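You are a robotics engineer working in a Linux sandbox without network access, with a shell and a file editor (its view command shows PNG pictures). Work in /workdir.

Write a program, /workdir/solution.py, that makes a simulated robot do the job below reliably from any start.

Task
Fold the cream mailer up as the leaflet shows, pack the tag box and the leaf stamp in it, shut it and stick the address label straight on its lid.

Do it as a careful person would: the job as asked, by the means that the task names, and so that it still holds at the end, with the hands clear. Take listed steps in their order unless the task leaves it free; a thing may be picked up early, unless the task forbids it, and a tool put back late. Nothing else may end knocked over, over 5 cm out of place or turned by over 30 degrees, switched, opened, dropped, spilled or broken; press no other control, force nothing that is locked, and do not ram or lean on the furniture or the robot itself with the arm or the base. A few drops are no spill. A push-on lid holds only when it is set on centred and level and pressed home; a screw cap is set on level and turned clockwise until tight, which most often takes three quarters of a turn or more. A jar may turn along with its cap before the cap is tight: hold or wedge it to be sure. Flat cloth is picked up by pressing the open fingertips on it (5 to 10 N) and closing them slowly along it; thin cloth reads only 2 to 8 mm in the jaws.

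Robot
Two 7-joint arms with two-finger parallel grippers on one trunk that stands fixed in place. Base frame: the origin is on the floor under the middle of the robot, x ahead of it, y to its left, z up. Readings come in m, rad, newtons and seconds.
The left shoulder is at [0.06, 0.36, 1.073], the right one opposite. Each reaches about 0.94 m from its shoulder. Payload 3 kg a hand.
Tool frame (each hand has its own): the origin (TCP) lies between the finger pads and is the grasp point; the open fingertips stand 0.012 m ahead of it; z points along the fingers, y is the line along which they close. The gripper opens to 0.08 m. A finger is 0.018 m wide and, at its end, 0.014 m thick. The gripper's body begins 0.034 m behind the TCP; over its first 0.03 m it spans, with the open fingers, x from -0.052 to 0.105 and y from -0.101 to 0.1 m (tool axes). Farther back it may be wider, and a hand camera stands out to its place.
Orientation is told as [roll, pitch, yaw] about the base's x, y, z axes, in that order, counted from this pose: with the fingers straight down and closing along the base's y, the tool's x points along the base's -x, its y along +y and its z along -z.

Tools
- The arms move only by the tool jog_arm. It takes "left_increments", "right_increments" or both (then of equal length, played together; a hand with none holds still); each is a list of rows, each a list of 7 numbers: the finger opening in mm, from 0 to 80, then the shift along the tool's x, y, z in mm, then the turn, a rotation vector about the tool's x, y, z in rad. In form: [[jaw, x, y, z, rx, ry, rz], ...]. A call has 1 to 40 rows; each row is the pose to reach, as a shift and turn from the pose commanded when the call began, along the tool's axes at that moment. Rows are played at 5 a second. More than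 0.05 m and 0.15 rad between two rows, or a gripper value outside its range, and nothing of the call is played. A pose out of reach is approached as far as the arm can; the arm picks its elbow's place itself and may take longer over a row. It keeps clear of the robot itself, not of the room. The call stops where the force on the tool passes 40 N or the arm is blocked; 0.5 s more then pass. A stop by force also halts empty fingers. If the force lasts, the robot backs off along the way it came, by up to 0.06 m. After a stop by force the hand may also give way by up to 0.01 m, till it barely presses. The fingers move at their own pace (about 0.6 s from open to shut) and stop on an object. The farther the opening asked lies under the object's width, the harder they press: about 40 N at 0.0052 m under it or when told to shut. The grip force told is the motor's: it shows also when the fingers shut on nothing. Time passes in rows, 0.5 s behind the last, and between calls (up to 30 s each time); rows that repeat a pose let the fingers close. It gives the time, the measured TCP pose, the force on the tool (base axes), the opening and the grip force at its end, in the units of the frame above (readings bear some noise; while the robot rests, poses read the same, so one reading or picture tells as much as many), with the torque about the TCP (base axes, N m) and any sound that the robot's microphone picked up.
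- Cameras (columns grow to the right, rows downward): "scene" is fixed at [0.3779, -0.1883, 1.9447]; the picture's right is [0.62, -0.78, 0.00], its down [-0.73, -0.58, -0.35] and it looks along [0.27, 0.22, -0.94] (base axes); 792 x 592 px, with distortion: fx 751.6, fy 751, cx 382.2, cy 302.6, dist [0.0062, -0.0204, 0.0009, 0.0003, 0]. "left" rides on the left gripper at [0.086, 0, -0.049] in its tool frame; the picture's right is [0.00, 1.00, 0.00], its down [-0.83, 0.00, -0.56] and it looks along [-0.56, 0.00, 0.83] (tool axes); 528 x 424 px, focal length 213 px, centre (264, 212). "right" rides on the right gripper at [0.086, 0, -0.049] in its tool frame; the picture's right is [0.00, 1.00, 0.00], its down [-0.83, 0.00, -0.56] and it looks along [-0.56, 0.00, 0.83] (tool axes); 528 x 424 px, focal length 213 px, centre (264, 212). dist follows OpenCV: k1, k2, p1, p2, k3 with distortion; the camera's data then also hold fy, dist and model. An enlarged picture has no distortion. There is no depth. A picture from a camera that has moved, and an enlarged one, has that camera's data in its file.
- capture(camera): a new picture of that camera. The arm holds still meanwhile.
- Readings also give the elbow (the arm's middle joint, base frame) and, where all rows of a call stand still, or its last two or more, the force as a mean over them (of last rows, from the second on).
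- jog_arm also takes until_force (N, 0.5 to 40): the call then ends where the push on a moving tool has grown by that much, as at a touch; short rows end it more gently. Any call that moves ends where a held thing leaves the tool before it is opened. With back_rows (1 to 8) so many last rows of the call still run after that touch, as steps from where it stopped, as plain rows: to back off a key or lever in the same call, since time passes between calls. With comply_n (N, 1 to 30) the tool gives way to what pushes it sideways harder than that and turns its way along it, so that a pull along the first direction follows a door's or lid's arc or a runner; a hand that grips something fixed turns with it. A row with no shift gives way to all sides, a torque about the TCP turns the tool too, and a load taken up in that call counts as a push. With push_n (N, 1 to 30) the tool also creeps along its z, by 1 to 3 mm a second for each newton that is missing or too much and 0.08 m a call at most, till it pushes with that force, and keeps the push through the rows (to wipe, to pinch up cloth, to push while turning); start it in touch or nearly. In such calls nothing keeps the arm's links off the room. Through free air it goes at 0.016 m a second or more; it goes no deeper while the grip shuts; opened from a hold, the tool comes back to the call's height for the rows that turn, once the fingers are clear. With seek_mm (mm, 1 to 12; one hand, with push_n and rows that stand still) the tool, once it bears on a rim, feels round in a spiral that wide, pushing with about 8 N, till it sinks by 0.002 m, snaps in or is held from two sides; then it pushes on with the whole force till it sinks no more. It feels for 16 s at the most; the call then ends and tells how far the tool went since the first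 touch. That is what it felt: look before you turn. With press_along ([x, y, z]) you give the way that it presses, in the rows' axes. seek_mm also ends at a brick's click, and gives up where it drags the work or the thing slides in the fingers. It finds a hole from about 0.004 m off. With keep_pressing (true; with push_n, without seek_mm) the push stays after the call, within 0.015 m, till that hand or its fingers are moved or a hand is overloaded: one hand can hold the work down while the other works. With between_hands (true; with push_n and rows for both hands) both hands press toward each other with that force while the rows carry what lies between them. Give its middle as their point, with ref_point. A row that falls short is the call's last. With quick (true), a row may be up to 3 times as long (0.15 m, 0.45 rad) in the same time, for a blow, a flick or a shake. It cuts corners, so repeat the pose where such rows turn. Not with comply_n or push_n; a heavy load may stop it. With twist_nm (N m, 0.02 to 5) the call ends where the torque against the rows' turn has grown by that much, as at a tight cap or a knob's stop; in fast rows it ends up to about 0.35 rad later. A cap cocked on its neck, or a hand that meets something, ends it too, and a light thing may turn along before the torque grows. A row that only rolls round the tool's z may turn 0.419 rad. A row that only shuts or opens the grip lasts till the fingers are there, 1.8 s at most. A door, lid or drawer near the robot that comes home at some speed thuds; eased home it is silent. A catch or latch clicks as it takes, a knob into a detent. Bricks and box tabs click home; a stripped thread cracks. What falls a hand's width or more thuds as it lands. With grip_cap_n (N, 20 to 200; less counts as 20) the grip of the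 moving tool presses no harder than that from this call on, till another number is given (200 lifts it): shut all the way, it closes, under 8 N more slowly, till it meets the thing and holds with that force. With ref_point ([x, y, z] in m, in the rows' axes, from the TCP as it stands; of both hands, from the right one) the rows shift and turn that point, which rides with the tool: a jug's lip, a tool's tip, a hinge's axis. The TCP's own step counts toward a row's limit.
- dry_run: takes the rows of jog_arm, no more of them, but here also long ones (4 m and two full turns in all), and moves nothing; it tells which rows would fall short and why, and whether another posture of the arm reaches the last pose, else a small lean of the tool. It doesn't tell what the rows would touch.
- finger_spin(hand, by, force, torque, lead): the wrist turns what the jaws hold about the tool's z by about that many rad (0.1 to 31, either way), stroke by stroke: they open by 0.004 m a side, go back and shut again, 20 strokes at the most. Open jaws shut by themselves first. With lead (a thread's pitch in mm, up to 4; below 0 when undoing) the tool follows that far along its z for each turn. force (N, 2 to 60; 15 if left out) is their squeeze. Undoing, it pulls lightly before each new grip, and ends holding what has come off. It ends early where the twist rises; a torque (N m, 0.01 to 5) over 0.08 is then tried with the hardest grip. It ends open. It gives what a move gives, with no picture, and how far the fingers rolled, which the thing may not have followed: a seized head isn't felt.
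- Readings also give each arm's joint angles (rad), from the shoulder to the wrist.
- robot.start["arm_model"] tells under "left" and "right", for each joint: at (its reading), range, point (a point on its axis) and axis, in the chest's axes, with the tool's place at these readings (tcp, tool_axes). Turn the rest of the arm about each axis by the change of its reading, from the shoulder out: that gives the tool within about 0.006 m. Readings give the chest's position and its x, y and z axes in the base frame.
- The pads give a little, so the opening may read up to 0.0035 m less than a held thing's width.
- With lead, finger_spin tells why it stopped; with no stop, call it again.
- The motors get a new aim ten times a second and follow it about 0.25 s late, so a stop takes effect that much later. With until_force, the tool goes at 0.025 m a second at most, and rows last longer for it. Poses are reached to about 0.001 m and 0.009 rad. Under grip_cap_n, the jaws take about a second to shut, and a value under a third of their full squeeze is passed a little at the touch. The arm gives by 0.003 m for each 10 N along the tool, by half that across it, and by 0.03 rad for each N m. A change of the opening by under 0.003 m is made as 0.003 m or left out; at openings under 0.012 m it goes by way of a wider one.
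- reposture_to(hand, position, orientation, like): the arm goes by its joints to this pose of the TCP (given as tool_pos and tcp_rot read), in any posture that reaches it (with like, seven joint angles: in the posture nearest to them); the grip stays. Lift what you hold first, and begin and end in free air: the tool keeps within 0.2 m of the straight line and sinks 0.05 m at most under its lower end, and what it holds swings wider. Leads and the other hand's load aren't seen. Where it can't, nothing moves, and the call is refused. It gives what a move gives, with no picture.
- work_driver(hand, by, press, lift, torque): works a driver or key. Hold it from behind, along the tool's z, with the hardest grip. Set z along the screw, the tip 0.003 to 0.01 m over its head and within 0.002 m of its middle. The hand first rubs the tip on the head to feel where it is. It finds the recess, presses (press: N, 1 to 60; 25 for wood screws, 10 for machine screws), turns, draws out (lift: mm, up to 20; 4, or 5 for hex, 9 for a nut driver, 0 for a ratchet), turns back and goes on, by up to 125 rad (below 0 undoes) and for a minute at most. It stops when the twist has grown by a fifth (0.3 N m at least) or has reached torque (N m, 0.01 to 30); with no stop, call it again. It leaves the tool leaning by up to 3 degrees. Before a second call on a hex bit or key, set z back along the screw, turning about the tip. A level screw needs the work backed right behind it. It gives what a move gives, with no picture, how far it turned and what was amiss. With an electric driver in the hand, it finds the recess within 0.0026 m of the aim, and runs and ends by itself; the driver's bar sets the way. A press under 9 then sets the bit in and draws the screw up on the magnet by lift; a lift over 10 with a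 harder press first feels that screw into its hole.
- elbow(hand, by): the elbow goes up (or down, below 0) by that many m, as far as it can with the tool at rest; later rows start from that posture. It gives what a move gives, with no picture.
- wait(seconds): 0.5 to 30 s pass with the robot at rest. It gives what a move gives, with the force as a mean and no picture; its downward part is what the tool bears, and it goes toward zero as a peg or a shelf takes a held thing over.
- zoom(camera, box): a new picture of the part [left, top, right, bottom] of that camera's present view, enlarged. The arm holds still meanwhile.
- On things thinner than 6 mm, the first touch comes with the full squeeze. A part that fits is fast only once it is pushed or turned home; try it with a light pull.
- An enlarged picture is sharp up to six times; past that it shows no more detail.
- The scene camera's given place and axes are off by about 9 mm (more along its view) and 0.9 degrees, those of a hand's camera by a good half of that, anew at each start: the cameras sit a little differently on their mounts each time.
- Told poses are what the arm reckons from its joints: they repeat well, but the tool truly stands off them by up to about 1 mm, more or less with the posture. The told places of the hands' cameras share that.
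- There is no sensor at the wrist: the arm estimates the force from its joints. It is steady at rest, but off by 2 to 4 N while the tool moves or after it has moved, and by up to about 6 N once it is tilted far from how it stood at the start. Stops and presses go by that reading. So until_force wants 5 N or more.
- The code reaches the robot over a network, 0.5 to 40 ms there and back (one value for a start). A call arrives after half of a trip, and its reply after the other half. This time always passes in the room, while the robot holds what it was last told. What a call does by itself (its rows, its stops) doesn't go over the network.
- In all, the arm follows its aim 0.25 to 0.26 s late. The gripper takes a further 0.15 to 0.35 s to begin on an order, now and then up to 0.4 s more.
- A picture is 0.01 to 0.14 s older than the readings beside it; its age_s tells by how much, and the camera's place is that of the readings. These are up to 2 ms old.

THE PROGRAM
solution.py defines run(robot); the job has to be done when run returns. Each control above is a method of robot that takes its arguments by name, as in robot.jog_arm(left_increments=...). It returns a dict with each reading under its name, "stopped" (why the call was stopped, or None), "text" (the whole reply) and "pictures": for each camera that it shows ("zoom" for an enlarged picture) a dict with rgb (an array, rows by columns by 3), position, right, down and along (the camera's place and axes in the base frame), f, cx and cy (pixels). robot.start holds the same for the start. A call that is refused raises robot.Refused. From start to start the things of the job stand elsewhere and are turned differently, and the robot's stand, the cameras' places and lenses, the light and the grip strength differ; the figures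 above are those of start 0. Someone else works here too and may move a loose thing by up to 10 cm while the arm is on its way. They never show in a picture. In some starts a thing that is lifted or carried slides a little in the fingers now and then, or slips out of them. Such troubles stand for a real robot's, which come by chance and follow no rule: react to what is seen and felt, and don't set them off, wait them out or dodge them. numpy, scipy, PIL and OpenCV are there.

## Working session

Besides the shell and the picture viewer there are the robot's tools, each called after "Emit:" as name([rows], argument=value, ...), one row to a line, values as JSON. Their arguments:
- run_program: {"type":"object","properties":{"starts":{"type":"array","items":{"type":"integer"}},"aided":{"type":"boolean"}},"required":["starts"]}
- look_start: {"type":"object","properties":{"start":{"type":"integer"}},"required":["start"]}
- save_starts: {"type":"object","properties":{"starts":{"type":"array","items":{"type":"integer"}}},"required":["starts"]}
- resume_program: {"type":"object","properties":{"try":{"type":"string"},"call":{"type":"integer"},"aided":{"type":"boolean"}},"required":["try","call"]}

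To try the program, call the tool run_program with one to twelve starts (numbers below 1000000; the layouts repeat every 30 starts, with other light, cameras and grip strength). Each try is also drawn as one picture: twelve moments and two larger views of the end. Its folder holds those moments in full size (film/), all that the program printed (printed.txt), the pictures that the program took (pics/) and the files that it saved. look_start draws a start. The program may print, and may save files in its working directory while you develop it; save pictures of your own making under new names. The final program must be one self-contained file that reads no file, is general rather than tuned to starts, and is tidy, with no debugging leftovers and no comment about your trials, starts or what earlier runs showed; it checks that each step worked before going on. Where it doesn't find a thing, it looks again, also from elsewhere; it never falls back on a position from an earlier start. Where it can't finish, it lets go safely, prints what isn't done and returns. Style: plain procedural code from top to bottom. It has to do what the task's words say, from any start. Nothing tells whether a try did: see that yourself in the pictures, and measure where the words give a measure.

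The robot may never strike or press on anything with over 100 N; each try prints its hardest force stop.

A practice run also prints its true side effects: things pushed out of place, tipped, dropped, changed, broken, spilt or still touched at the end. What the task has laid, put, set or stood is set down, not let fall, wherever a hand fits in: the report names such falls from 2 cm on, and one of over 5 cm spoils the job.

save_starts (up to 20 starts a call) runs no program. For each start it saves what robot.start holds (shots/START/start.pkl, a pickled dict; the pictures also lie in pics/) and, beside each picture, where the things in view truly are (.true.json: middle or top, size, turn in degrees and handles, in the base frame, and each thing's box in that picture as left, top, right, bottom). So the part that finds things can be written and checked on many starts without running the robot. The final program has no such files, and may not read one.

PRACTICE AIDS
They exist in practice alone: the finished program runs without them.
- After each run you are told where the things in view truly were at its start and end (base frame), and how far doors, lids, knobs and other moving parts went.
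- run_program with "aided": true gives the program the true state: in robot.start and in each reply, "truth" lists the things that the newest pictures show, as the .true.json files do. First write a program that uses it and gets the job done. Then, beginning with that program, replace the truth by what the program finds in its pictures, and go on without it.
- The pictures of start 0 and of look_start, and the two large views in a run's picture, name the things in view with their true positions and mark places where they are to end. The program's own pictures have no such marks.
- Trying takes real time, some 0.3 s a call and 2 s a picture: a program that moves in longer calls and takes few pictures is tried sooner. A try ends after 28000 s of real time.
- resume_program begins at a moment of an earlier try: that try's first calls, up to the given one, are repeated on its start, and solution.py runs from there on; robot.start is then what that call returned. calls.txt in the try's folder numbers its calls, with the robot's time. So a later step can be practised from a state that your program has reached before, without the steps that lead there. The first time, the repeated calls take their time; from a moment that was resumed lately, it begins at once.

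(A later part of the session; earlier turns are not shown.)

```bash
cd /workdir; cat dev/motion.py; cat dev/model.py
```

```text
import numpy as np
from scipy.optimize import least_squares
from scipy.spatial.transform import Rotation

U, V, W = np.eye(3)
DOWNWARD = np.diag([-1.0, 1.0, -1.0])
HAND = {1: 'left', -1: 'right'}
TIP = 12.0
FINGER = 14.0
CARD = 2.7
state = {}


class Trouble(Exception):
    """A step that cannot be finished."""


def vec(*xyz):
    return np.array(xyz, float)


def unit(v):
    return np.asarray(v, float) / np.linalg.norm(v)


def turn(axis, degrees):
    return Rotation.from_rotvec(unit(axis) * np.radians(degrees)).as_matrix()


def cos(degrees):
    return np.cos(np.radians(degrees))


def sin(degrees):
    return np.sin(np.radians(degrees))


# ---------------------------------------------------------------- arm motion
# Lengths are in mm. A pose is (TCP position, tool axes, jaw opening) in the base frame.

def begin(robot):
    state.update(robot=robot, reading=robot.start, aim={})
    state['arms'] = robot.start['arm_model']
    state['chest'] = 1000 * np.array(robot.start['chest position']), np.array(robot.start['chest axes']).T
    for s in HAND:
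        state['aim'][s] = measured(s)


def measured(s):
    reading, hand = state['reading'], HAND[s]
    axes = Rotation.from_euler('xyz', reading[hand + '_tcp_rot']).as_matrix() @ DOWNWARD
    jaw = float(np.clip(1000 * reading[hand + '_gripper_width'], 0, 80))
    return 1000 * np.array(reading[hand + '_tool_pos']), axes, jaw


def force(s):
    return np.array(state['reading'][HAND[s] + '_ft_force'])


def as_row(s, pose):
    origin, axes, _ = state['aim'][s]
    shift = axes.T @ (pose[0] - origin)
    spin = Rotation.from_matrix(axes.T @ pose[1]).as_rotvec()
    return [float(x) for x in (pose[2], *shift, *spin)]


def rows_through(s, poses, speed=200.0):
    """Poses five a second that lead from the present aim through the given ones."""
    rows, last = [], state['aim'][s]
    for pose in poses:
        spin = Rotation.from_matrix(last[1].T @ pose[1]).as_rotvec()
        count = max(np.linalg.norm(pose[0] - last[0]) / (speed / 5), np.linalg.norm(spin) / 0.14, 1)
        count = int(np.ceil(count - 1e-6))
        for k in np.arange(1, count + 1) / count:
            rows.append((last[0] + k * (pose[0] - last[0]), last[1] @ Rotation.from_rotvec(k * spin).as_matrix(), pose[2]))
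        last = pose
    return rows


def play(paths, **options):
    """Play rows for one or both hands; return why the robot stopped early, or None."""
    count = max(len(rows) for rows in paths.values())
    paths = {s: rows + rows[-1:] * (count - len(rows)) for s, rows in paths.items()}
    for first in range(0, count, 40):
        batch = {s: rows[first:first + 40] for s, rows in paths.items()}
        increments = {HAND[s] + '_increments': [as_row(s, pose) for pose in rows] for s, rows in batch.items()}
        state['reading'] = state['robot'].jog_arm(**increments, **options)
        stopped = state['reading']['stopped']
        if not stopped and 'out of reach' in state['reading']['text']:
            stopped = 'out of reach'
        for s, rows in batch.items():
            state['aim'][s] = rows[-1]
        trace(batch)
        if stopped:
            recover(batch)
            return stopped
    return None


def recover(moved):
    """After a stop the robot aims at where its hands are; a hand that was holding the work presses again."""
    wanted = state['aim']
    state['aim'] = {s: (*measured(s)[:2], wanted[s][2]) for s in HAND}
    for s in HAND:
        if s not in moved and np.linalg.norm(wanted[s][0] - state['aim'][s][0]) > 3 and not state.get('recovering'):
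            state['recovering'] = True
            move(s, wanted[s], speed=15)
            state['recovering'] = False


def move(s, *poses, speed=200.0, **options):
    return play({s: rows_through(s, poses, speed)}, **options)


def move_both(routes, speed=200.0):
    return play({s: rows_through(s, poses, speed) for s, poses in routes.items()})


def pause(seconds):
    state['reading'] = state['robot'].wait(seconds=seconds)


def elbow_up(s):
    state['reading'] = state['robot'].elbow(hand=HAND[s], by=0.1)
    trace({s: [state['aim'][s]]})


def jaws(s, opening, **options):
    move(s, *[(*state['aim'][s][:2], opening)] * 2, **options)
    return measured(s)[2]


def shifted(pose, shift, jaw=None):
    return pose[0] + np.asarray(shift, float), pose[1], pose[2] if jaw is None else jaw


def raised(pose, height):
    """The pose with its TCP at least that high over the table."""
    return shifted(pose, W * max(0.0, state['origin'][2] + height - pose[0][2]))


def travel(goals, height=150.0):
    """Take hands straight up, across at the given height and to above their goals."""
    return move_both({s: [raised(state['aim'][s], height), raised(goal, height)] for s, goal in goals.items()})


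# ---------------------------------------------------------------- poses in the mailer's frame
# u runs from the front wall to the lid, v to the left, w up; the origin is under the middle of the base.

def hand_axes(camera, toward=U, lean=0.0):
    """A hand pointing down with its camera on the given side, its body then leant toward a direction."""
    upright = np.column_stack([camera, np.cross(-W, camera), -W])
    return turn(np.cross(W, toward), lean) @ upright


def pose_at(point, axes, jaw=0.0, side=None, reach=0.0, depth=TIP):
    """The pose that puts a spot of the fingers on a point.

    The spot lies `depth` ahead of the TCP and `reach` from it along the jaws, toward `side`.
    """
    tcp = np.asarray(point, float) - depth * axes[:, 2]
    if side is not None:
        tcp = tcp - reach * axes[:, 1] * np.sign(axes[:, 1] @ side)
    return state['origin'] + state['frame'] @ tcp, state['frame'] @ axes, float(jaw)


def touching(point, push, axes, jaw=0.0):
    """The pose in which the fingertips, pushing in the given direction, just touch a point."""
    n = axes.T @ unit(push)
    corner = vec(5, FINGER + jaw / 2, 0) * np.tanh(n / 0.1) + vec(0, 0, TIP - 4) + 4 * vec(n[0], 0, n[2]) / max(np.hypot(n[0], n[2]), 0.2)
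    return pose_at(point - axes @ corner, axes, jaw, depth=0.0)


def local(point):
    return state['frame'].T @ (point - state['origin'])


def on_flap(hinge, out, up, angle, radius, behind=0.0):
    """A point of a flap that is folded by `angle`, `behind` its middle plane on the outer side."""
    return hinge + radius * (cos(angle) * out + sin(angle) * up) + behind * (sin(angle) * out - cos(angle) * up)


# ---------------------------------------------------------------- the mailer's panels
# Each panel: its parent, a point of its crease, the way it points when flat, and its outline (u, v).
MID = CARD / 2


def mirrored(half):
    return half + [(u, -v) for u, v in reversed(half)]


PANELS = {
    'base': (None, None, None, mirrored([(-59, 93), (59, 93)])),
    'front': ('base', (-59, 0), -U, mirrored([(-108, 0), (-111, 7), (-118, 10), (-118, 90), (-59, 90)])),
    'back': ('base', (59, 0), U, mirrored([(59, 90), (118, 90)])),
    'lid': ('back', (118, 0), U, mirrored([(118, 82.6), (233, 82.6)])),
    'tuck': ('lid', (233, 0), U, mirrored([(233, 77.6), (268, 77.6), (280.7, 72.3), (286, 59.6)])),
}
for s in HAND:
    EAR = [(62, 90), (116.5, 90), (114.5, 121), (101, 146), (66, 146)]
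    WING = [(120.5, 82.6), (226, 82.6), (224, 112), (209, 132.4), (169, 132.4), (147, 121), (131, 104)]
    PANELS['front ear', s] = 'front', (0, s * 90), s * V, [(-u, s * v) for u, v in EAR]
    PANELS['back ear', s] = 'back', (0, s * 90), s * V, [(u, s * v) for u, v in EAR]
    PANELS['wing', s] = 'lid', (0, s * 82.6), s * V, [(u, s * v) for u, v in WING]
    PANELS['outer', s] = 'base', (0, s * 93), s * V, [(-60.6, s * 93), (-60.6, s * 152), (60.6, s * 152), (60.6, s * 93)]
    PANELS['top', s] = ('outer', s), (0, s * 152), s * V, [(-56, s * 152), (-56, s * 159), (56, s * 159), (56, s * 152)]
    PANELS['inner', s] = ('top', s), (0, s * 159), s * V, [(-56, s * 159), (-53.5, s * 217), (53.5, s * 217), (56, s * 159)]


def folded(name, points, angles):
    """Where points of the flat blank that belong to a panel lie once the creases are turned."""
    points = np.asarray(points, float)
    parent, crease, out, _ = PANELS[name]
    if parent is None:
        return points
    pivot = vec(*crease, MID)
    return folded(parent, (points - pivot) @ turn(np.cross(out, W), angles.get(name, 0.0)).T + pivot, angles)


def outline(name, angles, height=MID):
    return folded(name, [(u, v, height) for u, v in PANELS[name][3]], angles)
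```

```bash
cd /workdir; cat dev/fold.py; cat dev/debug.py; cat dev/mk.sh; cat dev/off.py; cat dev/kin.py
```

```text
# ---------------------------------------------------------------- folding



def pin(s, point, axes, jaw=60, height=150, depth=7.5):
    """Press the blank onto the table with both fingertips."""
    lowest = 7 * abs(axes[2, 0]) + (FINGER + jaw / 2) * abs(axes[2, 1])
    target = pose_at(point + lowest * W, axes, jaw)
    travel({s: target}, height)
    move(s, shifted(target, 12 * W), shifted(target, 6 * W))
    move(s, shifted(target, -depth * W), speed=15)


def unpin(s):
    move(s, shifted(state['aim'][s], 15 * W), speed=60)


def feel_floor(s, spot, camera):
    """How high the table reads under this hand's fingertips."""
    tip = pose_at(spot, hand_axes(camera))
    travel({s: tip})
    move(s, shifted(tip, 12 * W), shifted(tip, 4 * W))
    for _ in range(3):
        move(s, shifted(tip, 2.5 * W))
        stopped = move(s, shifted(tip, -1.5 * W), speed=3)
        floor = local(measured(s)[0])[2] - TIP
        move(s, shifted(tip, 4 * W))
        if not stopped:
            break
    state['floor', s] = floor


def lift_edge(s, hinge, out, length, camera, squeeze=3.5, top=80, feel=4.5, bear_down=0.0):
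    """Raise a flap off the table by pushing a finger's corner against its edge."""
    axes = hand_axes(camera)

    def corner(point):
        return pose_at(point, axes, side=-out, reach=FINGER)

    edge = hinge + length * out + (state['floor', s] - MID) * W
    if np.linalg.norm(local(state['aim'][s][0]) - edge) > 45:
        travel({s: corner(edge + 10 * out)})
    move(s, corner(edge + 10 * out + 12 * W), corner(edge + 10 * out + 4 * W))
    move(s, corner(edge + 8 * out + 1.6 * W), corner(edge + 3 * out + 1.6 * W), speed=12)
    skim = (1.6 + 0.85 - (local(measured(s)[0])[2] - TIP - state['floor', s])) * W
    move(s, corner(edge + 2 * out + skim), corner(edge - feel * out + skim), speed=8)
    if bear_down:
        move(-s, shifted(state['aim'][-s], -bear_down * W), speed=15)
    slack = (local(measured(s)[0]) - edge) @ out - FINGER
    log('   height', round(local(measured(s)[0])[2] - TIP - state['floor', s], 2), 'slack', round(slack, 2))
    start = hinge + slack * out + (state['floor', s] + 0.2) * W
    move(s, *[corner(on_flap(start, out, W, angle, length - squeeze, 0.8)) for angle in (0, 3, *np.linspace(10, top, top // 8))])
    snap('lifted')


def release_edge(s, hinge, out, length, top=80):
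    axes = state['frame'].T @ state['aim'][s][1]
    move(s, *[pose_at(on_flap(hinge, out, W, angle, length + gap), axes, side=-out, reach=FINGER) for angle, gap in ((top - 4, 12), (top - 25, 35))], speed=100)


def fold_flat(s, hinge, out, length, camera, lean, angle, hold):
    """Push a raised flap right over and keep it there so that the crease sets."""
    axes = hand_axes(camera, out, lean)

    def corner(point):
        return pose_at(point, axes, side=-out, reach=FINGER)

    under = [hinge + length * (cos(a) * out + sin(a) * W) - 13 * W - 4 * out for a in range(35, 76, 10)]
    over = [on_flap(hinge, out, W, a, 42, MID) for a in np.linspace(85, angle, 9)]
    entry = hinge + (length + 6) * out + 14 * W
    move(s, corner(entry + 12 * out + 50 * W), corner(entry))
    move(s, *[corner(p) for p in [hinge + (length - 6) * out + 14 * W] + under + over], speed=50)
    snap('flat')
    pause(hold)
    back = [on_flap(hinge, out, W, a, r, MID) for a, r in ((130, 42), (110, 42), (90, 42), (70, 48), (70, 80))]
    move(s, *[corner(p) for p in back], speed=80)


def crease_side(s):
    """Stand up the back ear and raise the inner wall on one side."""
    travel({s: pose_at(vec(84, s * 190, 0), hand_axes(-U)), -s: pose_at(vec(-10, -s * 120, 0), hand_axes(-s * V, -s * V, 25))})
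    pin(-s, vec(-10, -s * 40, CARD), hand_axes(-s * V, -s * V, 25))
    ear = vec(84, s * 90, MID)
    lift_edge(s, ear, s * V, 56, -U)
    pause(2.0)
    release_edge(s, ear, s * V, 56)
    snap('ear lifted')
    fold_flat(s, ear, s * V, 56, -U, 20, 152, 10.0)
    snap('ear set')
    lift_edge(s, vec(0, s * 159, MID), s * V, 58, -U)
    pause(6.0)
    release_edge(s, vec(0, s * 159, MID), s * V, 58)
    snap('inner lifted')
    unpin(-s)
    move_both({k: [raised(state['aim'][k], 150)] for k in HAND})


def press(s, point, axes, jaw=0.0, depth=9.0, height=150):
    """Hold the blank down with one fingertip."""
    target = touching(point, -W, axes, jaw)
    travel({s: target}, height)
    move(s, shifted(target, 12 * W), shifted(target, 4 * W))
    move(s, shifted(target, -depth * W), speed=15)


def push_over(s, hinge, out, length, angle, hold):
    """Scoop up a slightly raised flap with the narrow side of the fingers, push it right over and let the crease set."""
    def axes(a):
        return hand_axes(out, out, np.interp(a, (60, 150), (12, 27)))

    def under(a, gap=0.0):
        tip = on_flap(hinge, out, W, a, length - np.interp(a, (20, 50), (4, 1)), MID) + gap * out + 9 * axes(a)[:, 0] + 13 * axes(a)[:, 2]
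        return pose_at(tip + max(0, 4 - tip[2]) * W, axes(a))

    def over(a):
        return touching(on_flap(hinge, out, W, a, np.interp(a, (85, 125, 150), (48, 52, 47)), MID), -on_flap(0, out, W, a, 0, 1), axes(a))

    move(s, shifted(under(12, 25), 25 * W), shifted(under(12, 14), 4 * W), under(12, 10))
    move(s, *map(under, range(12, 77, 8)), *map(over, np.linspace(85, angle, 9)), speed=40)
    snap('flat')
    pause(hold)
    move(s, *map(over, (130, 110, 90, 75)), shifted(over(75), state['frame'] @ (20 * out + 30 * W)), speed=80)


def stand_front_wall():
    hinge = vec(-59, 24, MID)
    travel({-1: pose_at(vec(10, -200, 0), hand_axes(-V))})
    feel_floor(1, vec(-142, 24, 0), V)
    press(-1, vec(12, -40, CARD), turn(V, 20) @ hand_axes(U, -V, 20))
    lift_edge(1, hinge, -U, 59, V, squeeze=3.5, top=55, feel=6.5)
    pause(3)
    release_edge(1, hinge, -U, 59, 55)
    snap('released')
    hinge = hinge + 4 * U - 28 * V
    push_over(1, hinge, -U, 59, 148, 14.0)
    snap('front set')
    unpin(-1)
    move_both({k: [raised(state['aim'][k], 150)] for k in HAND})


def let_go(s, opening=30, back=50):
    jaws(s, opening)
    move(s, shifted(state['aim'][s], -back * state['aim'][s][1][:, 2]))


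def fold_front_ear(s):
    """Sweep a front ear round until it nearly lies on the front wall, while the other hand holds that wall."""
    grip = pose_at(vec(-59, -s * 54, 38), hand_axes(-s * V, -s * V, 15), 30)
    axes = hand_axes(s * V, s * V, 8)
    hinge = vec(-59, s * 90, 37)

    def sweep(angle, radius=38):
        return touching(on_flap(hinge, s * V, U, angle, radius, MID), -on_flap(0, s * V, U, angle, 0, 1), axes)

    start = shifted(sweep(0), state['frame'] @ (-10 * U))
    travel({-s: grip, s: start}, 110)
    move(-s, grip)
    jaws(-s, 0)
    snap('gripped')
    move(s, start)
    path = [sweep(a) for a in (*range(0, 150, 10), 152)]
    move(s, *path, speed=60)
    snap('ear flat')
    pause(10)
    move(s, *path[:6:-1], raised(path[7], 110), speed=100)
    let_go(-s, 26, 60)
    snap('ear set')


# ---------------------------------------------------------------- development only
import builtins
np.set_printoptions(precision=1, suppress=True, linewidth=200)
def log(*a):
    with open('log.txt', 'a') as f: builtins.print(*a, file=f)
HAND_BOXES = [((-14, 14), (-101, 101), (-50, -34)), ((-24, 24), (-101, 101), (-70, -50)), ((-31, 31), (-101, 101), (-100, -70)), ((-52, -30), (-16, 16), (-85, -45)), ((76, 107), (-15, 15), (-76, -44)), ((20, 80), (-8, 8), (-80, -60)), ((-45, 45), (-45, 45), (-200, -100)), ((-9, 9), (-25, 25), (-34, 12))]
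_g = np.linspace(0, 1, 7); _G = np.array(np.meshgrid(_g, _g, _g)).reshape(3, -1).T
HAND_PTS = np.vstack([np.array(b)[:, 0] + _G * np.diff(np.array(b))[:, 0] for b in HAND_BOXES])
def hand_gap(a, b):
    best = 1e9
    for p, q in ((a, b), (b, a)):
        X = (HAND_PTS @ p[1].T + p[0] - q[0]) @ q[1]
        for bx in HAND_BOXES:
            bx = np.array(bx, float); d = np.maximum(bx[:, 0] - X, X - bx[:, 1])
            best = min(best, np.where((d > 0).any(1), np.linalg.norm(np.maximum(d, 0), axis=1), d.max(1)).min())
    return best
def arm_text():
    pts = {}; out = ''
    for s in HAND:
        q = state['reading'][HAND[s] + '_joint angles']; p, A = arm_points(s, q)
        along = unit(p[4] - p[0]); outward = s * unit(np.cross(W, along)); el = p[3] - p[0]
        out += f" sw{np.degrees(np.arctan2(el @ outward, el @ (s * np.cross(along, outward)))):.0f}/{q[4]:.1f},{q[5]:.1f},{q[6]:.1f}"
        k = np.linspace(0, 1, 15)[:, None]; pts[s] = np.vstack([a + k * (b - a) for a, b in ((p[2], p[3]), (p[3], p[4]), (p[4], p[6] - 107 * A[:, 2]), (p[6] - 107 * A[:, 2], p[6]))])
    d = np.linalg.norm(pts[1][:, None] - pts[-1][None], axis=2); i, j = np.unravel_index(d.argmin(), d.shape)
    return out + f" arms{d.min():.0f}({i / 15:.1f},{j / 15:.1f})"
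def trace(batch):
    r = state['reading']; state['calls'] = state.get('calls', 0) + 1
    n = len(next(iter(batch.values())))
    gap = min(hand_gap(*[batch[s][k] if s in batch else state['aim'][s] for s in HAND]) for k in range(n - 1, -1, -3))
    out = f"  t{r['time_s']:.0f}"
    for s in batch:
        m = measured(s); e = state['frame'].T @ (m[0] - batch[s][-1][0]); ea = np.degrees(Rotation.from_matrix(m[1].T @ batch[s][-1][1]).magnitude())
        out += f" {HAND[s][0].upper()}{np.round(local(m[0])).astype(int)}" + (f" e{e}" if np.abs(e).max() > 1.2 else '') + (f" ea{ea:.1f}" if ea > 1.2 else '') + (f" F{np.round(state['frame'].T @ force(s)).astype(int)}" if np.linalg.norm(force(s)) > 4 else '') + (f" j{m[2]:.1f}" if m[2] > .3 else '')
    for s in HAND:
        if s not in batch and np.linalg.norm(force(s)) > 5: out += f" ({HAND[s][0]}F{np.round(state['frame'].T @ force(s)).astype(int)})"
    if state.get('arm_log'): out += arm_text()
    extra = [l for l in r['text'].split('\n') if not l.startswith(('time_s', 'left_', 'right_', 'chest', 'left joints', 'right joints', 'stops so far'))]
    log(out + (f" GAP{gap:.0f}" if gap < 15 else ''), *[x.replace(' (the readings are from after the stop); the commanded pose is now the measured one', '').replace('the force on the tool passed its limit at', 'force') for x in extra])
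    if 'out of reach' in r['text'] and state.get('strict', True): snap('short'); raise SystemExit
SHORT = {'front wall': 'F', 'back wall': 'B', 'lid': 'lid', 'tuck': 'tuck', 'front ear': 'fe', 'back ear': 'be', 'outer wall': 'o', 'wall top': 't', 'inner wall': 'i', 'lid wing': 'wg'}
def read_truth(truth, adopt=True):
    t = {x['name']: x for x in truth}; state.setdefault('true', {}).update(t)
    ang = {}
    for n, x in t.items():
        if 'now' in x and n.startswith('cream mailer '):
            n = n[13:]; p = ''
            if n.startswith(('left ', 'right ')): p = n[0].upper(); n = n.split(' ', 1)[1]
            ang[p + SHORT.get(n, n)] = x['now']
    state.setdefault('true_angles', {}).update(ang)
    head = ''
    if 'cream mailer' in t:
        m = t['cream mailer']; a = m['yaw'] + 90
        for k1, k2, off in (('cream mailer left outer wall', 'cream mailer right outer wall', -90),):
            if k1 in t and k2 in t:
                d = np.array(t[k1]['pivot']) - t[k2]['pivot']; a = np.degrees(np.arctan2(d[1], d[0])) + off
        o = vec(m['centre'][0] * 1000, m['centre'][1] * 1000, 740)
        if 'origin' in state: head = f"d{local(o)[:2]} dyaw {a - np.degrees(np.arctan2(state['frame'][1, 0], state['frame'][0, 0])):.1f} z{m['centre'][2] * 1000 - 741:.0f} tilt {m['tilt']}"
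        if adopt: state['origin'] = o; state['frame'] = turn(W, a)
    return head + ' ' + ' '.join(f"{k}={v:.0f}" for k, v in sorted(ang.items()) if abs(v) > 1.5)
def snap(tag, c=(20, 0, 50), size=230, adopt=False):
    if 'scene' not in state: state['scene'] = state['robot'].capture(camera='scene')['pictures']['scene']
    pic = state['scene']
    d = (state['origin'] + state['frame'] @ vec(*c)) / 1000 - pic['position']; z = d @ pic['along']
    x, y = pic['cx'] + pic['f'] * (d @ pic['right']) / z, pic['cy'] + pic['f'] * (d @ pic['down']) / z
    k = size / 1000 * pic['f'] / z
    r = state['robot'].zoom(camera='scene', box=[int(max(0, x - k)), int(max(0, y - k * .75)), int(min(791, x + k)), int(min(591, y + k * .75))])
    log('#', tag, read_truth(r.get('truth', []), adopt))
def eye(s, tag):
    r = state['robot'].capture(camera=HAND[s]); log('#', tag, read_truth(r.get('truth', []), False))
def dev_begin(robot):
    if 'arm_model' not in robot.start: robot.start = dict(robot.wait(seconds=0.5), arm_model=ARM_MODEL)
    begin(robot)
    for s in HAND:
        if robot.start[HAND[s] + '_grasp_force'] > 15: state['aim'][s] = (*state['aim'][s][:2], 0.0)
    r = robot.capture(camera='scene'); state['scene'] = r['pictures']['scene']; read_truth(r['truth'])
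    if 'origin' not in state: read_truth(robot.capture(camera='left')['truth'])
    snap('begin', adopt=True)
ARM_MODEL = {'left': {'at': [0.4496, -0.03543, 0.09582, 2.1759, 0.00332, 1.00007, 0.54419], 'range': [[-2.86234, 2.86234], [-1.72788, 1.72788], [-2.86234, 2.86234], [0.10472, 3.03687], [-2.86234, 2.86234], [-0.57596, 3.12414], [-3.64774, 2.07694]], 'point': [[0.06, 0.36, 0.0], [0.06, 0.36, 0.0], [0.0499, 0.3649, 0.3158], [0.1204, 0.3221, 0.3187], [0.4351, 0.1317, 0.181], [0.4351, 0.1317, 0.181], [0.5105, 0.0862, 0.0741]], 'axis': [[0.0, 0.0, -1.0], [0.4346, 0.9006, 0.0], [0.0319, -0.0154, -0.9994], [0.5187, 0.8549, 0.0034], [-0.7208, 0.4352, 0.5395], [0.5172, 0.8559, 0.0005], [-0.001, 0.0, 1.0]], 'slides': [False, False, False, False, False, False, False], 'tcp': [0.5106, 0.0862, -0.0259], 'tool_axes': [[-1.0, -0.0006, -0.001], [-0.0006, 1.0, 0.0], [0.001, 0.0, -1.0]]}, 'right': {'at': [0.07365, -0.07871, 0.08378, 2.21081, 0.00698, 1.00863, 0.15237], 'range': [[-2.86234, 2.86234], [-1.72788, 1.72788], [-2.86234, 2.86234], [0.10472, 3.03687], [-2.86234, 2.86234], [-0.57596, 3.12414], [-3.64774, 2.07694]], 'point': [[0.06, -0.36, 0.0], [0.06, -0.36, 0.0], [0.0352, -0.3618, 0.315], [0.1165, -0.3489, 0.3215], [0.481, -0.292, 0.1868], [0.481, -0.292, 0.1868], [0.568, -0.2786, 0.0798]], 'axis': [[0.0, 0.0, 1.0], [-0.0736, 0.9973, 0.0], [-0.0784, -0.0058, 0.9969], [-0.1566, 0.9876, -0.0066], [0.8365, 0.1291, -0.5326], [-0.1529, 0.9882, -0.0006], [0.0006, -0.0005, -1.0]], 'slides': [False, False, False, False, False, False, False], 'tcp': [0.5681, -0.2787, -0.0202], 'tool_axes': [[-1.0, -0.0012, -0.0006], [-0.0012, 1.0, -0.0005], [0.0006, -0.0005, -1.0]]}}
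def dry(name, seq):
    cur = dict(state['aim']); rows = {s: [] for s in HAND}; gap = 1e9
    for step in seq:
        cur.update(step)
        for s in HAND: rows[s].append(as_row(s, cur[s]))
        gap = min(gap, hand_gap(cur[1], cur[-1]))
    try: t = state['robot'].dry_run(left_increments=rows[1], right_increments=rows[-1])['text']
    except Exception as e: t = str(e)
    log('DRY', name, f'gap{gap:.0f}', t[:330].replace('\n', ' | '))
#!/bin/bash
# usage: mk.sh <<EOF body of run() EOF
cd /workdir; { cat dev/motion.py dev/model.py dev/kin.py dev/debug.py dev/fold.py; echo; echo; echo "def run(robot):"; echo "    dev_begin(robot)"; sed 's/^/    /'; } > solution.py; python3 -m py_compile solution.py
# offline geometry helpers: exec(open('dev/off.py').read())
import cv2
for f in ('motion','model','kin','debug','fold'): exec(open(f'/workdir/dev/{f}.py').read())
state['origin']=vec(0,0,0); state['frame']=np.eye(3)
def hand_parts(jaw):
    j=jaw/2; B={'body':HAND_BOXES[:3],'box':HAND_BOXES[3:4],'cam':HAND_BOXES[4:6],'wrist':HAND_BOXES[6:7]}
    for k,n in ((1,'+'),(-1,'-')):
        yy=lambda a,b:tuple(sorted((k*(j+a),k*(j+b))))
        B['tip'+n]=[((-9,9),yy(0,14),(-6.5,8)),((-7.5,7.5),yy(0,14),(8,11)),((-5,5),yy(0,14),(11,12))]
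        B['fing'+n]=[((-10,10),yy(3,17),(-12,-6.5)),((-10,10),yy(5,21),(-18,-12)),((-10.5,10.5),yy(5,26),(-34,-18))]
    return B
def panel_points(name,angles):
    P=np.array(PANELS[name][3],float); lo,hi=P.min(0),P.max(0)
    g=np.array(np.meshgrid(np.arange(lo[0],hi[0],4),np.arange(lo[1],hi[1],4))).reshape(2,-1).T
    g=[p for p in g if cv2.pointPolygonTest(P.astype(np.float32),tuple(map(float,p)),False)>0]
    e=np.vstack([a+(b-a)*np.linspace(0,1,int(np.linalg.norm(b-a)/1.5)+2)[:,None] for a,b in zip(P,np.roll(P,-1,0))])
    return np.column_stack([np.vstack([np.array(g).reshape(-1,2),e]),np.full(len(g)+len(e),MID)])
_PP={n:panel_points(n,{}) for n in PANELS}
def box_d(X,bx):
    bx=np.array(bx,float); d=np.maximum(bx[:,0]-X,X-bx[:,1]); return np.where((d>0).any(1),np.linalg.norm(np.maximum(d,0),axis=1),d.max(1)).min()
def clear(pose,angles,lim=8,skip=()):
    out=[]
    parts=hand_parts(pose[2])
    for n in PANELS:
        if n in skip: continue
        X=(folded(n,_PP[n],angles)-pose[0])@pose[1]
        for k,bs in parts.items():
            d=min(box_d(X,b) for b in bs)-MID
            if d<lim: out.append(f"{k}~{n if isinstance(n,str) else n[0]+'LR'[n[1]<0]}:{d:.0f}")
    for k,bs in parts.items():
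        z=min(((np.array(b)[:,0]+_G*np.diff(np.array(b))[:,0])@pose[1].T+pose[0])[:,2].min() for b in bs)
        if z<lim and not k.startswith('tip'): out.append(f'{k}~table:{z:.0f}')
    return ' '.join(out)
def draw(scenes,path='/workdir/v/a.png',scale=1.0,size=(400,330)):
    # scenes: list of (angles, [poses]); three views each
    views=[(-V,W,vec(0,0,110)),(U,W,vec(30,0,110)),(-V,U,vec(30,0,0))]
    img=np.full((size[1]*len(scenes),size[0]*3,3),255,np.uint8)
    for r,(angles,poses) in enumerate(scenes):
        for c,(a,b,o) in enumerate(views):
            t=np.full((size[1],size[0],3),255,np.uint8)
            px=lambda P:np.round(np.column_stack([(P-o)@a*scale+size[0]/2,size[1]/2-(P-o)@b*scale])).astype(np.int32)
            for n in PANELS: cv2.polylines(t,[px(outline(n,angles))],True,(0,110,160),1,cv2.LINE_AA)
            for pose,col in zip(poses,((200,0,0),(0,0,200))):
                for bs in hand_parts(pose[2]).values():
                    for bx in bs:
                        C=np.array(np.meshgrid(*bx)).reshape(3,-1).T@pose[1].T+pose[0]
                        cv2.polylines(t,[cv2.convexHull(px(C))],True,col,1,cv2.LINE_AA)
            t[-1]=t[:,-1]=0; img[r*size[1]:(r+1)*size[1],c*size[0]:(c+1)*size[0]]=t
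    cv2.imwrite(path,img)
def lean2(cam, s, side, back): return turn(V, back) @ hand_axes(cam, s*V, side)


# ---------------------------------------------------------------- arm postures

def arm_points(s, joints):
    """Points on the seven joint axes, then the TCP and the tool's axes, for given joint angles."""
    model = state['arms'][HAND[s]]
    spin, shift, points = np.eye(3), np.zeros(3), []
    for angle, rest, point, axis in zip(joints, model['at'], model['point'], model['axis']):
        point = 1000 * np.array(point)
        points.append(spin @ point + shift)
        step = Rotation.from_rotvec(unit(axis) * (angle - rest)).as_matrix()
        spin, shift = spin @ step, spin @ (point - step @ point) + shift
    points.append(spin @ (1000 * np.array(model['tcp'])) + shift)
    origin, chest = state['chest']
    return np.array(points) @ chest.T + origin, chest @ spin @ np.array(model['tool_axes']).T


def posture_for(s, pose, swivel=10.0):
    """Joint angles that reach a pose with the elbow up and swung outward by about `swivel` degrees."""
    limits = np.array(state['arms'][HAND[s]]['range'])

    def misfit(joints):
        points, axes = arm_points(s, joints)
        along = unit(points[4] - points[0])
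        outward = s * unit(np.cross(W, along))
        elbow = points[3] - points[0]
        swung = np.degrees(np.arctan2(elbow @ outward, elbow @ (s * np.cross(along, outward))))
        twist = Rotation.from_matrix(axes.T @ pose[1]).as_rotvec()
        return np.r_[points[7] - pose[0], 300 * twist, 0.1 * (swung - swivel), 0.3 * joints[[0, 2, 4]]]

    fits = [least_squares(misfit, [0.2, 0.4, 0.0, 2.0, 0.0, 0.7, roll], bounds=(limits[:, 0] + 0.1, limits[:, 1] - 0.1), max_nfev=40) for roll in (0.0, -2.0)]
    return min(fits, key=lambda fit: fit.cost).x
```

```bash
cd /workdir; ls runs; ls dev
```

```text
003_start13
004_start13
005_start13
006_start11
007_start11
008_start11
009_start11
010_start11
011_start11
012_start11
013_start11
014_start11
015_start11
016_start11
017_start11
018_start11
019_start2
020_start2
021_start2
022_start2
023_start2
024_start2
025_start2
026_start2
027_start2
028_start2
029_start2
030_start2
031_start2
032_start2
033_start2
034_start2
035_start2
036_start2
037_start2
038_start2
039_start2
040_start2
aid.py
debug.py
fold.py
kin.py
lib0.py
mk.sh
model.py
mont.py
motion.py
off.py
vis.py
```

```bash
cd /workdir; cat runs/036_start2/log.txt | cut -c1-200; echo; cat runs/037_start2/log.txt | cut -c1-200 | tail -32; sed -n '/^def run/,$p' runs/040_start2/solution.py
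```

```text
# begin d[0. 0.] dyaw 0.0 z0 tilt 0 Lbe=91 Li=39 Rbe=90 Ri=41
  t128 R[   9 -200  150] sw1/0.8,0.5,-2.0 sw2/-0.1,0.6,-1.0 arms287(3.9,3.9)
  t130 L[-141   24  150] sw-4/0.2,0.5,-1.1 sw2/-0.1,0.6,-1.0 arms270(3.9,3.9)
  t131 L[-141   23   15] sw2/-0.6,0.1,-0.6 sw2/-0.1,0.6,-1.0 arms271(2.9,3.9)
  t132 L[-141   23   14] sw2/-0.6,0.1,-0.6 sw2/-0.1,0.6,-1.0 arms272(2.9,3.9)
  t134 L[-141   24   13] e[ 0.8 -0.2  2.2] F[-1  1  8] sw2/-0.6,0.1,-0.6 sw2/-0.1,0.6,-1.0 arms272(2.9,3.9)
  t134 L[-141   24   15] sw2/-0.6,0.1,-0.6 sw2/-0.1,0.6,-1.0 arms272(2.9,3.9)
  t138 R[  7 -31 150] e[-1.3  0.2 -0.1] sw2/-0.6,0.1,-0.6 sw20/0.2,0.8,-2.5 arms202(2.9,3.9)
  t139 R[  8 -31  23] sw2/-0.6,0.1,-0.6 sw23/0.1,0.7,-2.6 arms202(3.9,3.9)
  t140 R[  8 -31  18] e[-0.8 -0.1  7.5] F[-2 -1 18] sw2/-0.6,0.1,-0.6 sw23/0.1,0.6,-2.6 arms201(3.9,3.9)
  t141 L[-141   24   16] (rF[-3 -1 18]) sw2/-0.6,0.1,-0.6 sw23/0.1,0.6,-2.6 arms201(3.9,3.9)
  t143 L[-134   24   14] (rF[-2 -1 18]) sw2/-0.5,0.1,-0.6 sw23/0.1,0.6,-2.6 arms195(3.9,3.9)
  t145 L[-128   24   13] e[-2.5 -0.3 -0.2] F[-9  1  2] (rF[ 0  1 16]) sw3/-0.5,0.1,-0.6 sw23/0.1,0.6,-2.6 arms190(3.9,3.9)
   height 0.4 slack -3.97
  t149 L[-104   24   59] e[-2.1 -0.2 -0.4] F[-8  3  2] (rF[ 3  2 15]) sw5/-0.4,0.2,-0.8 sw23/0.1,0.6,-2.6 arms177(3.9,3.9) GAP10
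# lifted d[5. 0.] dyaw -1.2 z0 tilt 0 F=50 Lbe=90 Rbe=90 Ri=41
  t154 L[-100   41   48] (rF[ 3  1 16]) sw0/-0.0,0.2,0.5 sw23/0.1,0.6,-2.6 arms180(3.9,3.9) GAP12
# turned d[5. 0.] dyaw -1.2 z0 tilt 0 F=21 Lbe=90 Rbe=90 Ri=41
  t157 L[-27  41  35] (rF[ 3  1 15]) sw-22/-0.0,-0.5,0.7 sw23/0.1,0.6,-2.6 arms159(3.9,3.9) GAP7
# flat d[5. 0.] dyaw -1.2 z0 tilt 0 F=21 Lbe=90 Li=39 Rbe=90
  t174 L[-97  41  83] (rF[ 3  2 15]) sw-2/-0.2,0.1,0.7 sw23/0.1,0.6,-2.6 arms200(3.9,3.9) GAP13
# front set d[5. 0.] dyaw -1.2 z0 tilt 0 F=21 Lbe=90 Rbe=90 Ri=41
  t175 R[  7 -32  25] e[-1.7 -0.8 -0.8] sw-2/-0.2,0.1,0.7 sw23/0.1,0.7,-2.6 arms196(3.9,3.9)
  t176 L[-97  42 150] R[  6 -31 150] e[-2.5 -0.4 -0.4] sw1/-0.3,0.3,0.7 sw19/0.2,0.8,-2.5 arms183(3.9,3.9)
# F d[3. 0.] dyaw -1.2 z0 tilt 0 F=21 Lbe=90 Rbe=90 Ri=41

# begin d[0. 0.] dyaw 0.0 z0 tilt 0 Lbe=91 Li=39 Rbe=90 Ri=41
  t128 R[   9 -201  150]
  t130 L[-141   24  150]
  t131 L[-141   23   16] e[ 1.3 -0.6 -0.4]
  t132 L[-141   24   14] e[ 1.5 -0.5 -0.2]
  t134 L[-141   24   12] e[ 1.2 -0.5  2. ] F[1 1 7]
  t135 L[-141   24   16]
  t138 R[  7 -32 150]
  t139 R[  8 -32  23]
  t141 R[  8 -31  18] e[-0.8 -0.5  7.2] F[-5 -4 19]
  t142 L[-142   24   16] (rF[-5 -5 20])
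  t143 L[-135   23   14] (rF[-5 -4 19])
  t144 L[-136   23   13] e[-10.5  -1.   -0. ] F[-5 -1 -2] j9.3 stopped in row 4 (left hand): force 40 N
  t146 R[  8 -31  18] e[-0.3 -0.1  7. ] F[-7 -4 23]
   height 0.3 slack 0.22
  t150 L[-102   25   59] e[ 3.8  0.7 -0.2] (rF[-3 -1 21]) GAP14
# lifted d[4. 1.] dyaw -1.2 z0 tilt 0 F=7 Lbe=90 Rbe=90 Ri=41
  t157 L[-151   25   60] e[ 3.1  0.7 -0.4] (rF[-2  0 20])
# released d[4. 1.] dyaw -1.2 z0 tilt 0 F=7 Lbe=90 Rbe=90 Ri=41
  t160 L[-128   42   17] e[ 3.   0.2 -0.4] (rF[-3 -2 22])
  t166 L[-26  42  37] e[ 1.5 -0.2  1.9] F[-9 -1  7] (rF[ 7 -2 17]) GAP5
# flat d[14.   0.1] dyaw -4.9 z0 tilt 0 F=138 Lbe=90 Lfe=-6 Rbe=90 Rfe=-6 Ri=41
  t182 L[-95  43  78] e[ 3.7  1.  -0.8] (rF[ 6 -1 17])
# front set d[14.   0.1] dyaw -4.9 z0 tilt 0 F=83 Lbe=90 Rbe=90 Ri=41
  t183 R[  8 -31  23] e[ 0.   0.3 -2.3]
  t185 L[-96  43 149] e[ 2.9  1.  -0.6] R[  8 -32 148] e[-0.1 -0.7 -2.4]
# F d[10.   0.1] dyaw -5.2 z1 tilt 0 F=83 Lbe=90 Rbe=90 Ri=41
def run(robot):
    dev_begin(robot)
    state['strict']=False
    hinge=vec(-59,24,MID); out=-U; s=1; length=59
    travel({-1: pose_at(vec(10, -200, 0), hand_axes(-V))})
    feel_floor(1, vec(-142, 24, 0), V)
    global trace
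    old=trace
    def test(h, sq, depth, lean=0):
        global trace
        trace=lambda b: log('stop') if state['reading']['stopped'] else None
        press(-1, vec(9, -40, CARD), turn(V, 20) @ hand_axes(U, -V, 20), depth=depth, height=30 if 'once' in state else 150); state['once']=1
        axes = hand_axes(V,U,lean)
        corner=lambda p: pose_at(p, axes, side=U, reach=FINGER)
        edge = hinge + length * out + (state['floor', s] - MID) * W
        move(s, corner(edge + 10 * out + 6 * W), corner(edge + 8 * out + 1.6 * W), corner(edge + 3 * out + 1.6 * W), speed=15)
        ht=lambda: (local(measured(s)[0]+measured(s)[1]@vec(0,FINGER,TIP))[2]-state['floor',s])
        skim = (1.6 + h - ht()) * W
        move(s, corner(edge + 2 * out + skim), corner(edge - (2*sq+0.5) * out + skim), speed=10)
        slack = (local(measured(s)[0]+measured(s)[1]@vec(0,FINGER,TIP)) - edge) @ out
        h0=ht(); f0=force(s)
        start = hinge + slack * out + (state['floor', s] + 0.2) * W
        move(s, *[corner(on_flap(start, out, W, a, length - sq, 0.8)) for a in (0,3,9,14)])
        f1=force(s); res=[]
        for k in range(5):
            r = state['robot'].zoom(camera='scene', box=[330,330,490,450]); 
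            res+=[x['now'] for x in r['truth'] if x['name']=='cream mailer front wall']
            pause(1.0)
        log(f'h{h} sq{sq} d{depth} lean{lean}: height {h0:.2f} slack {slack:.1f} F{f0}{f1} tip {ht():.1f}', res)
        move(1, corner(vec(-130,24,15)), speed=40)
        unpin(-1); snap('after', adopt=True)
    test(0.85,3.5,9); test(0.85,6,12); test(0.3,3.5,9); test(0.3,6,12); test(0.85,2.2,9); test(0.3,4.5,11,8); test(0.3,4.5,11,-2)
```

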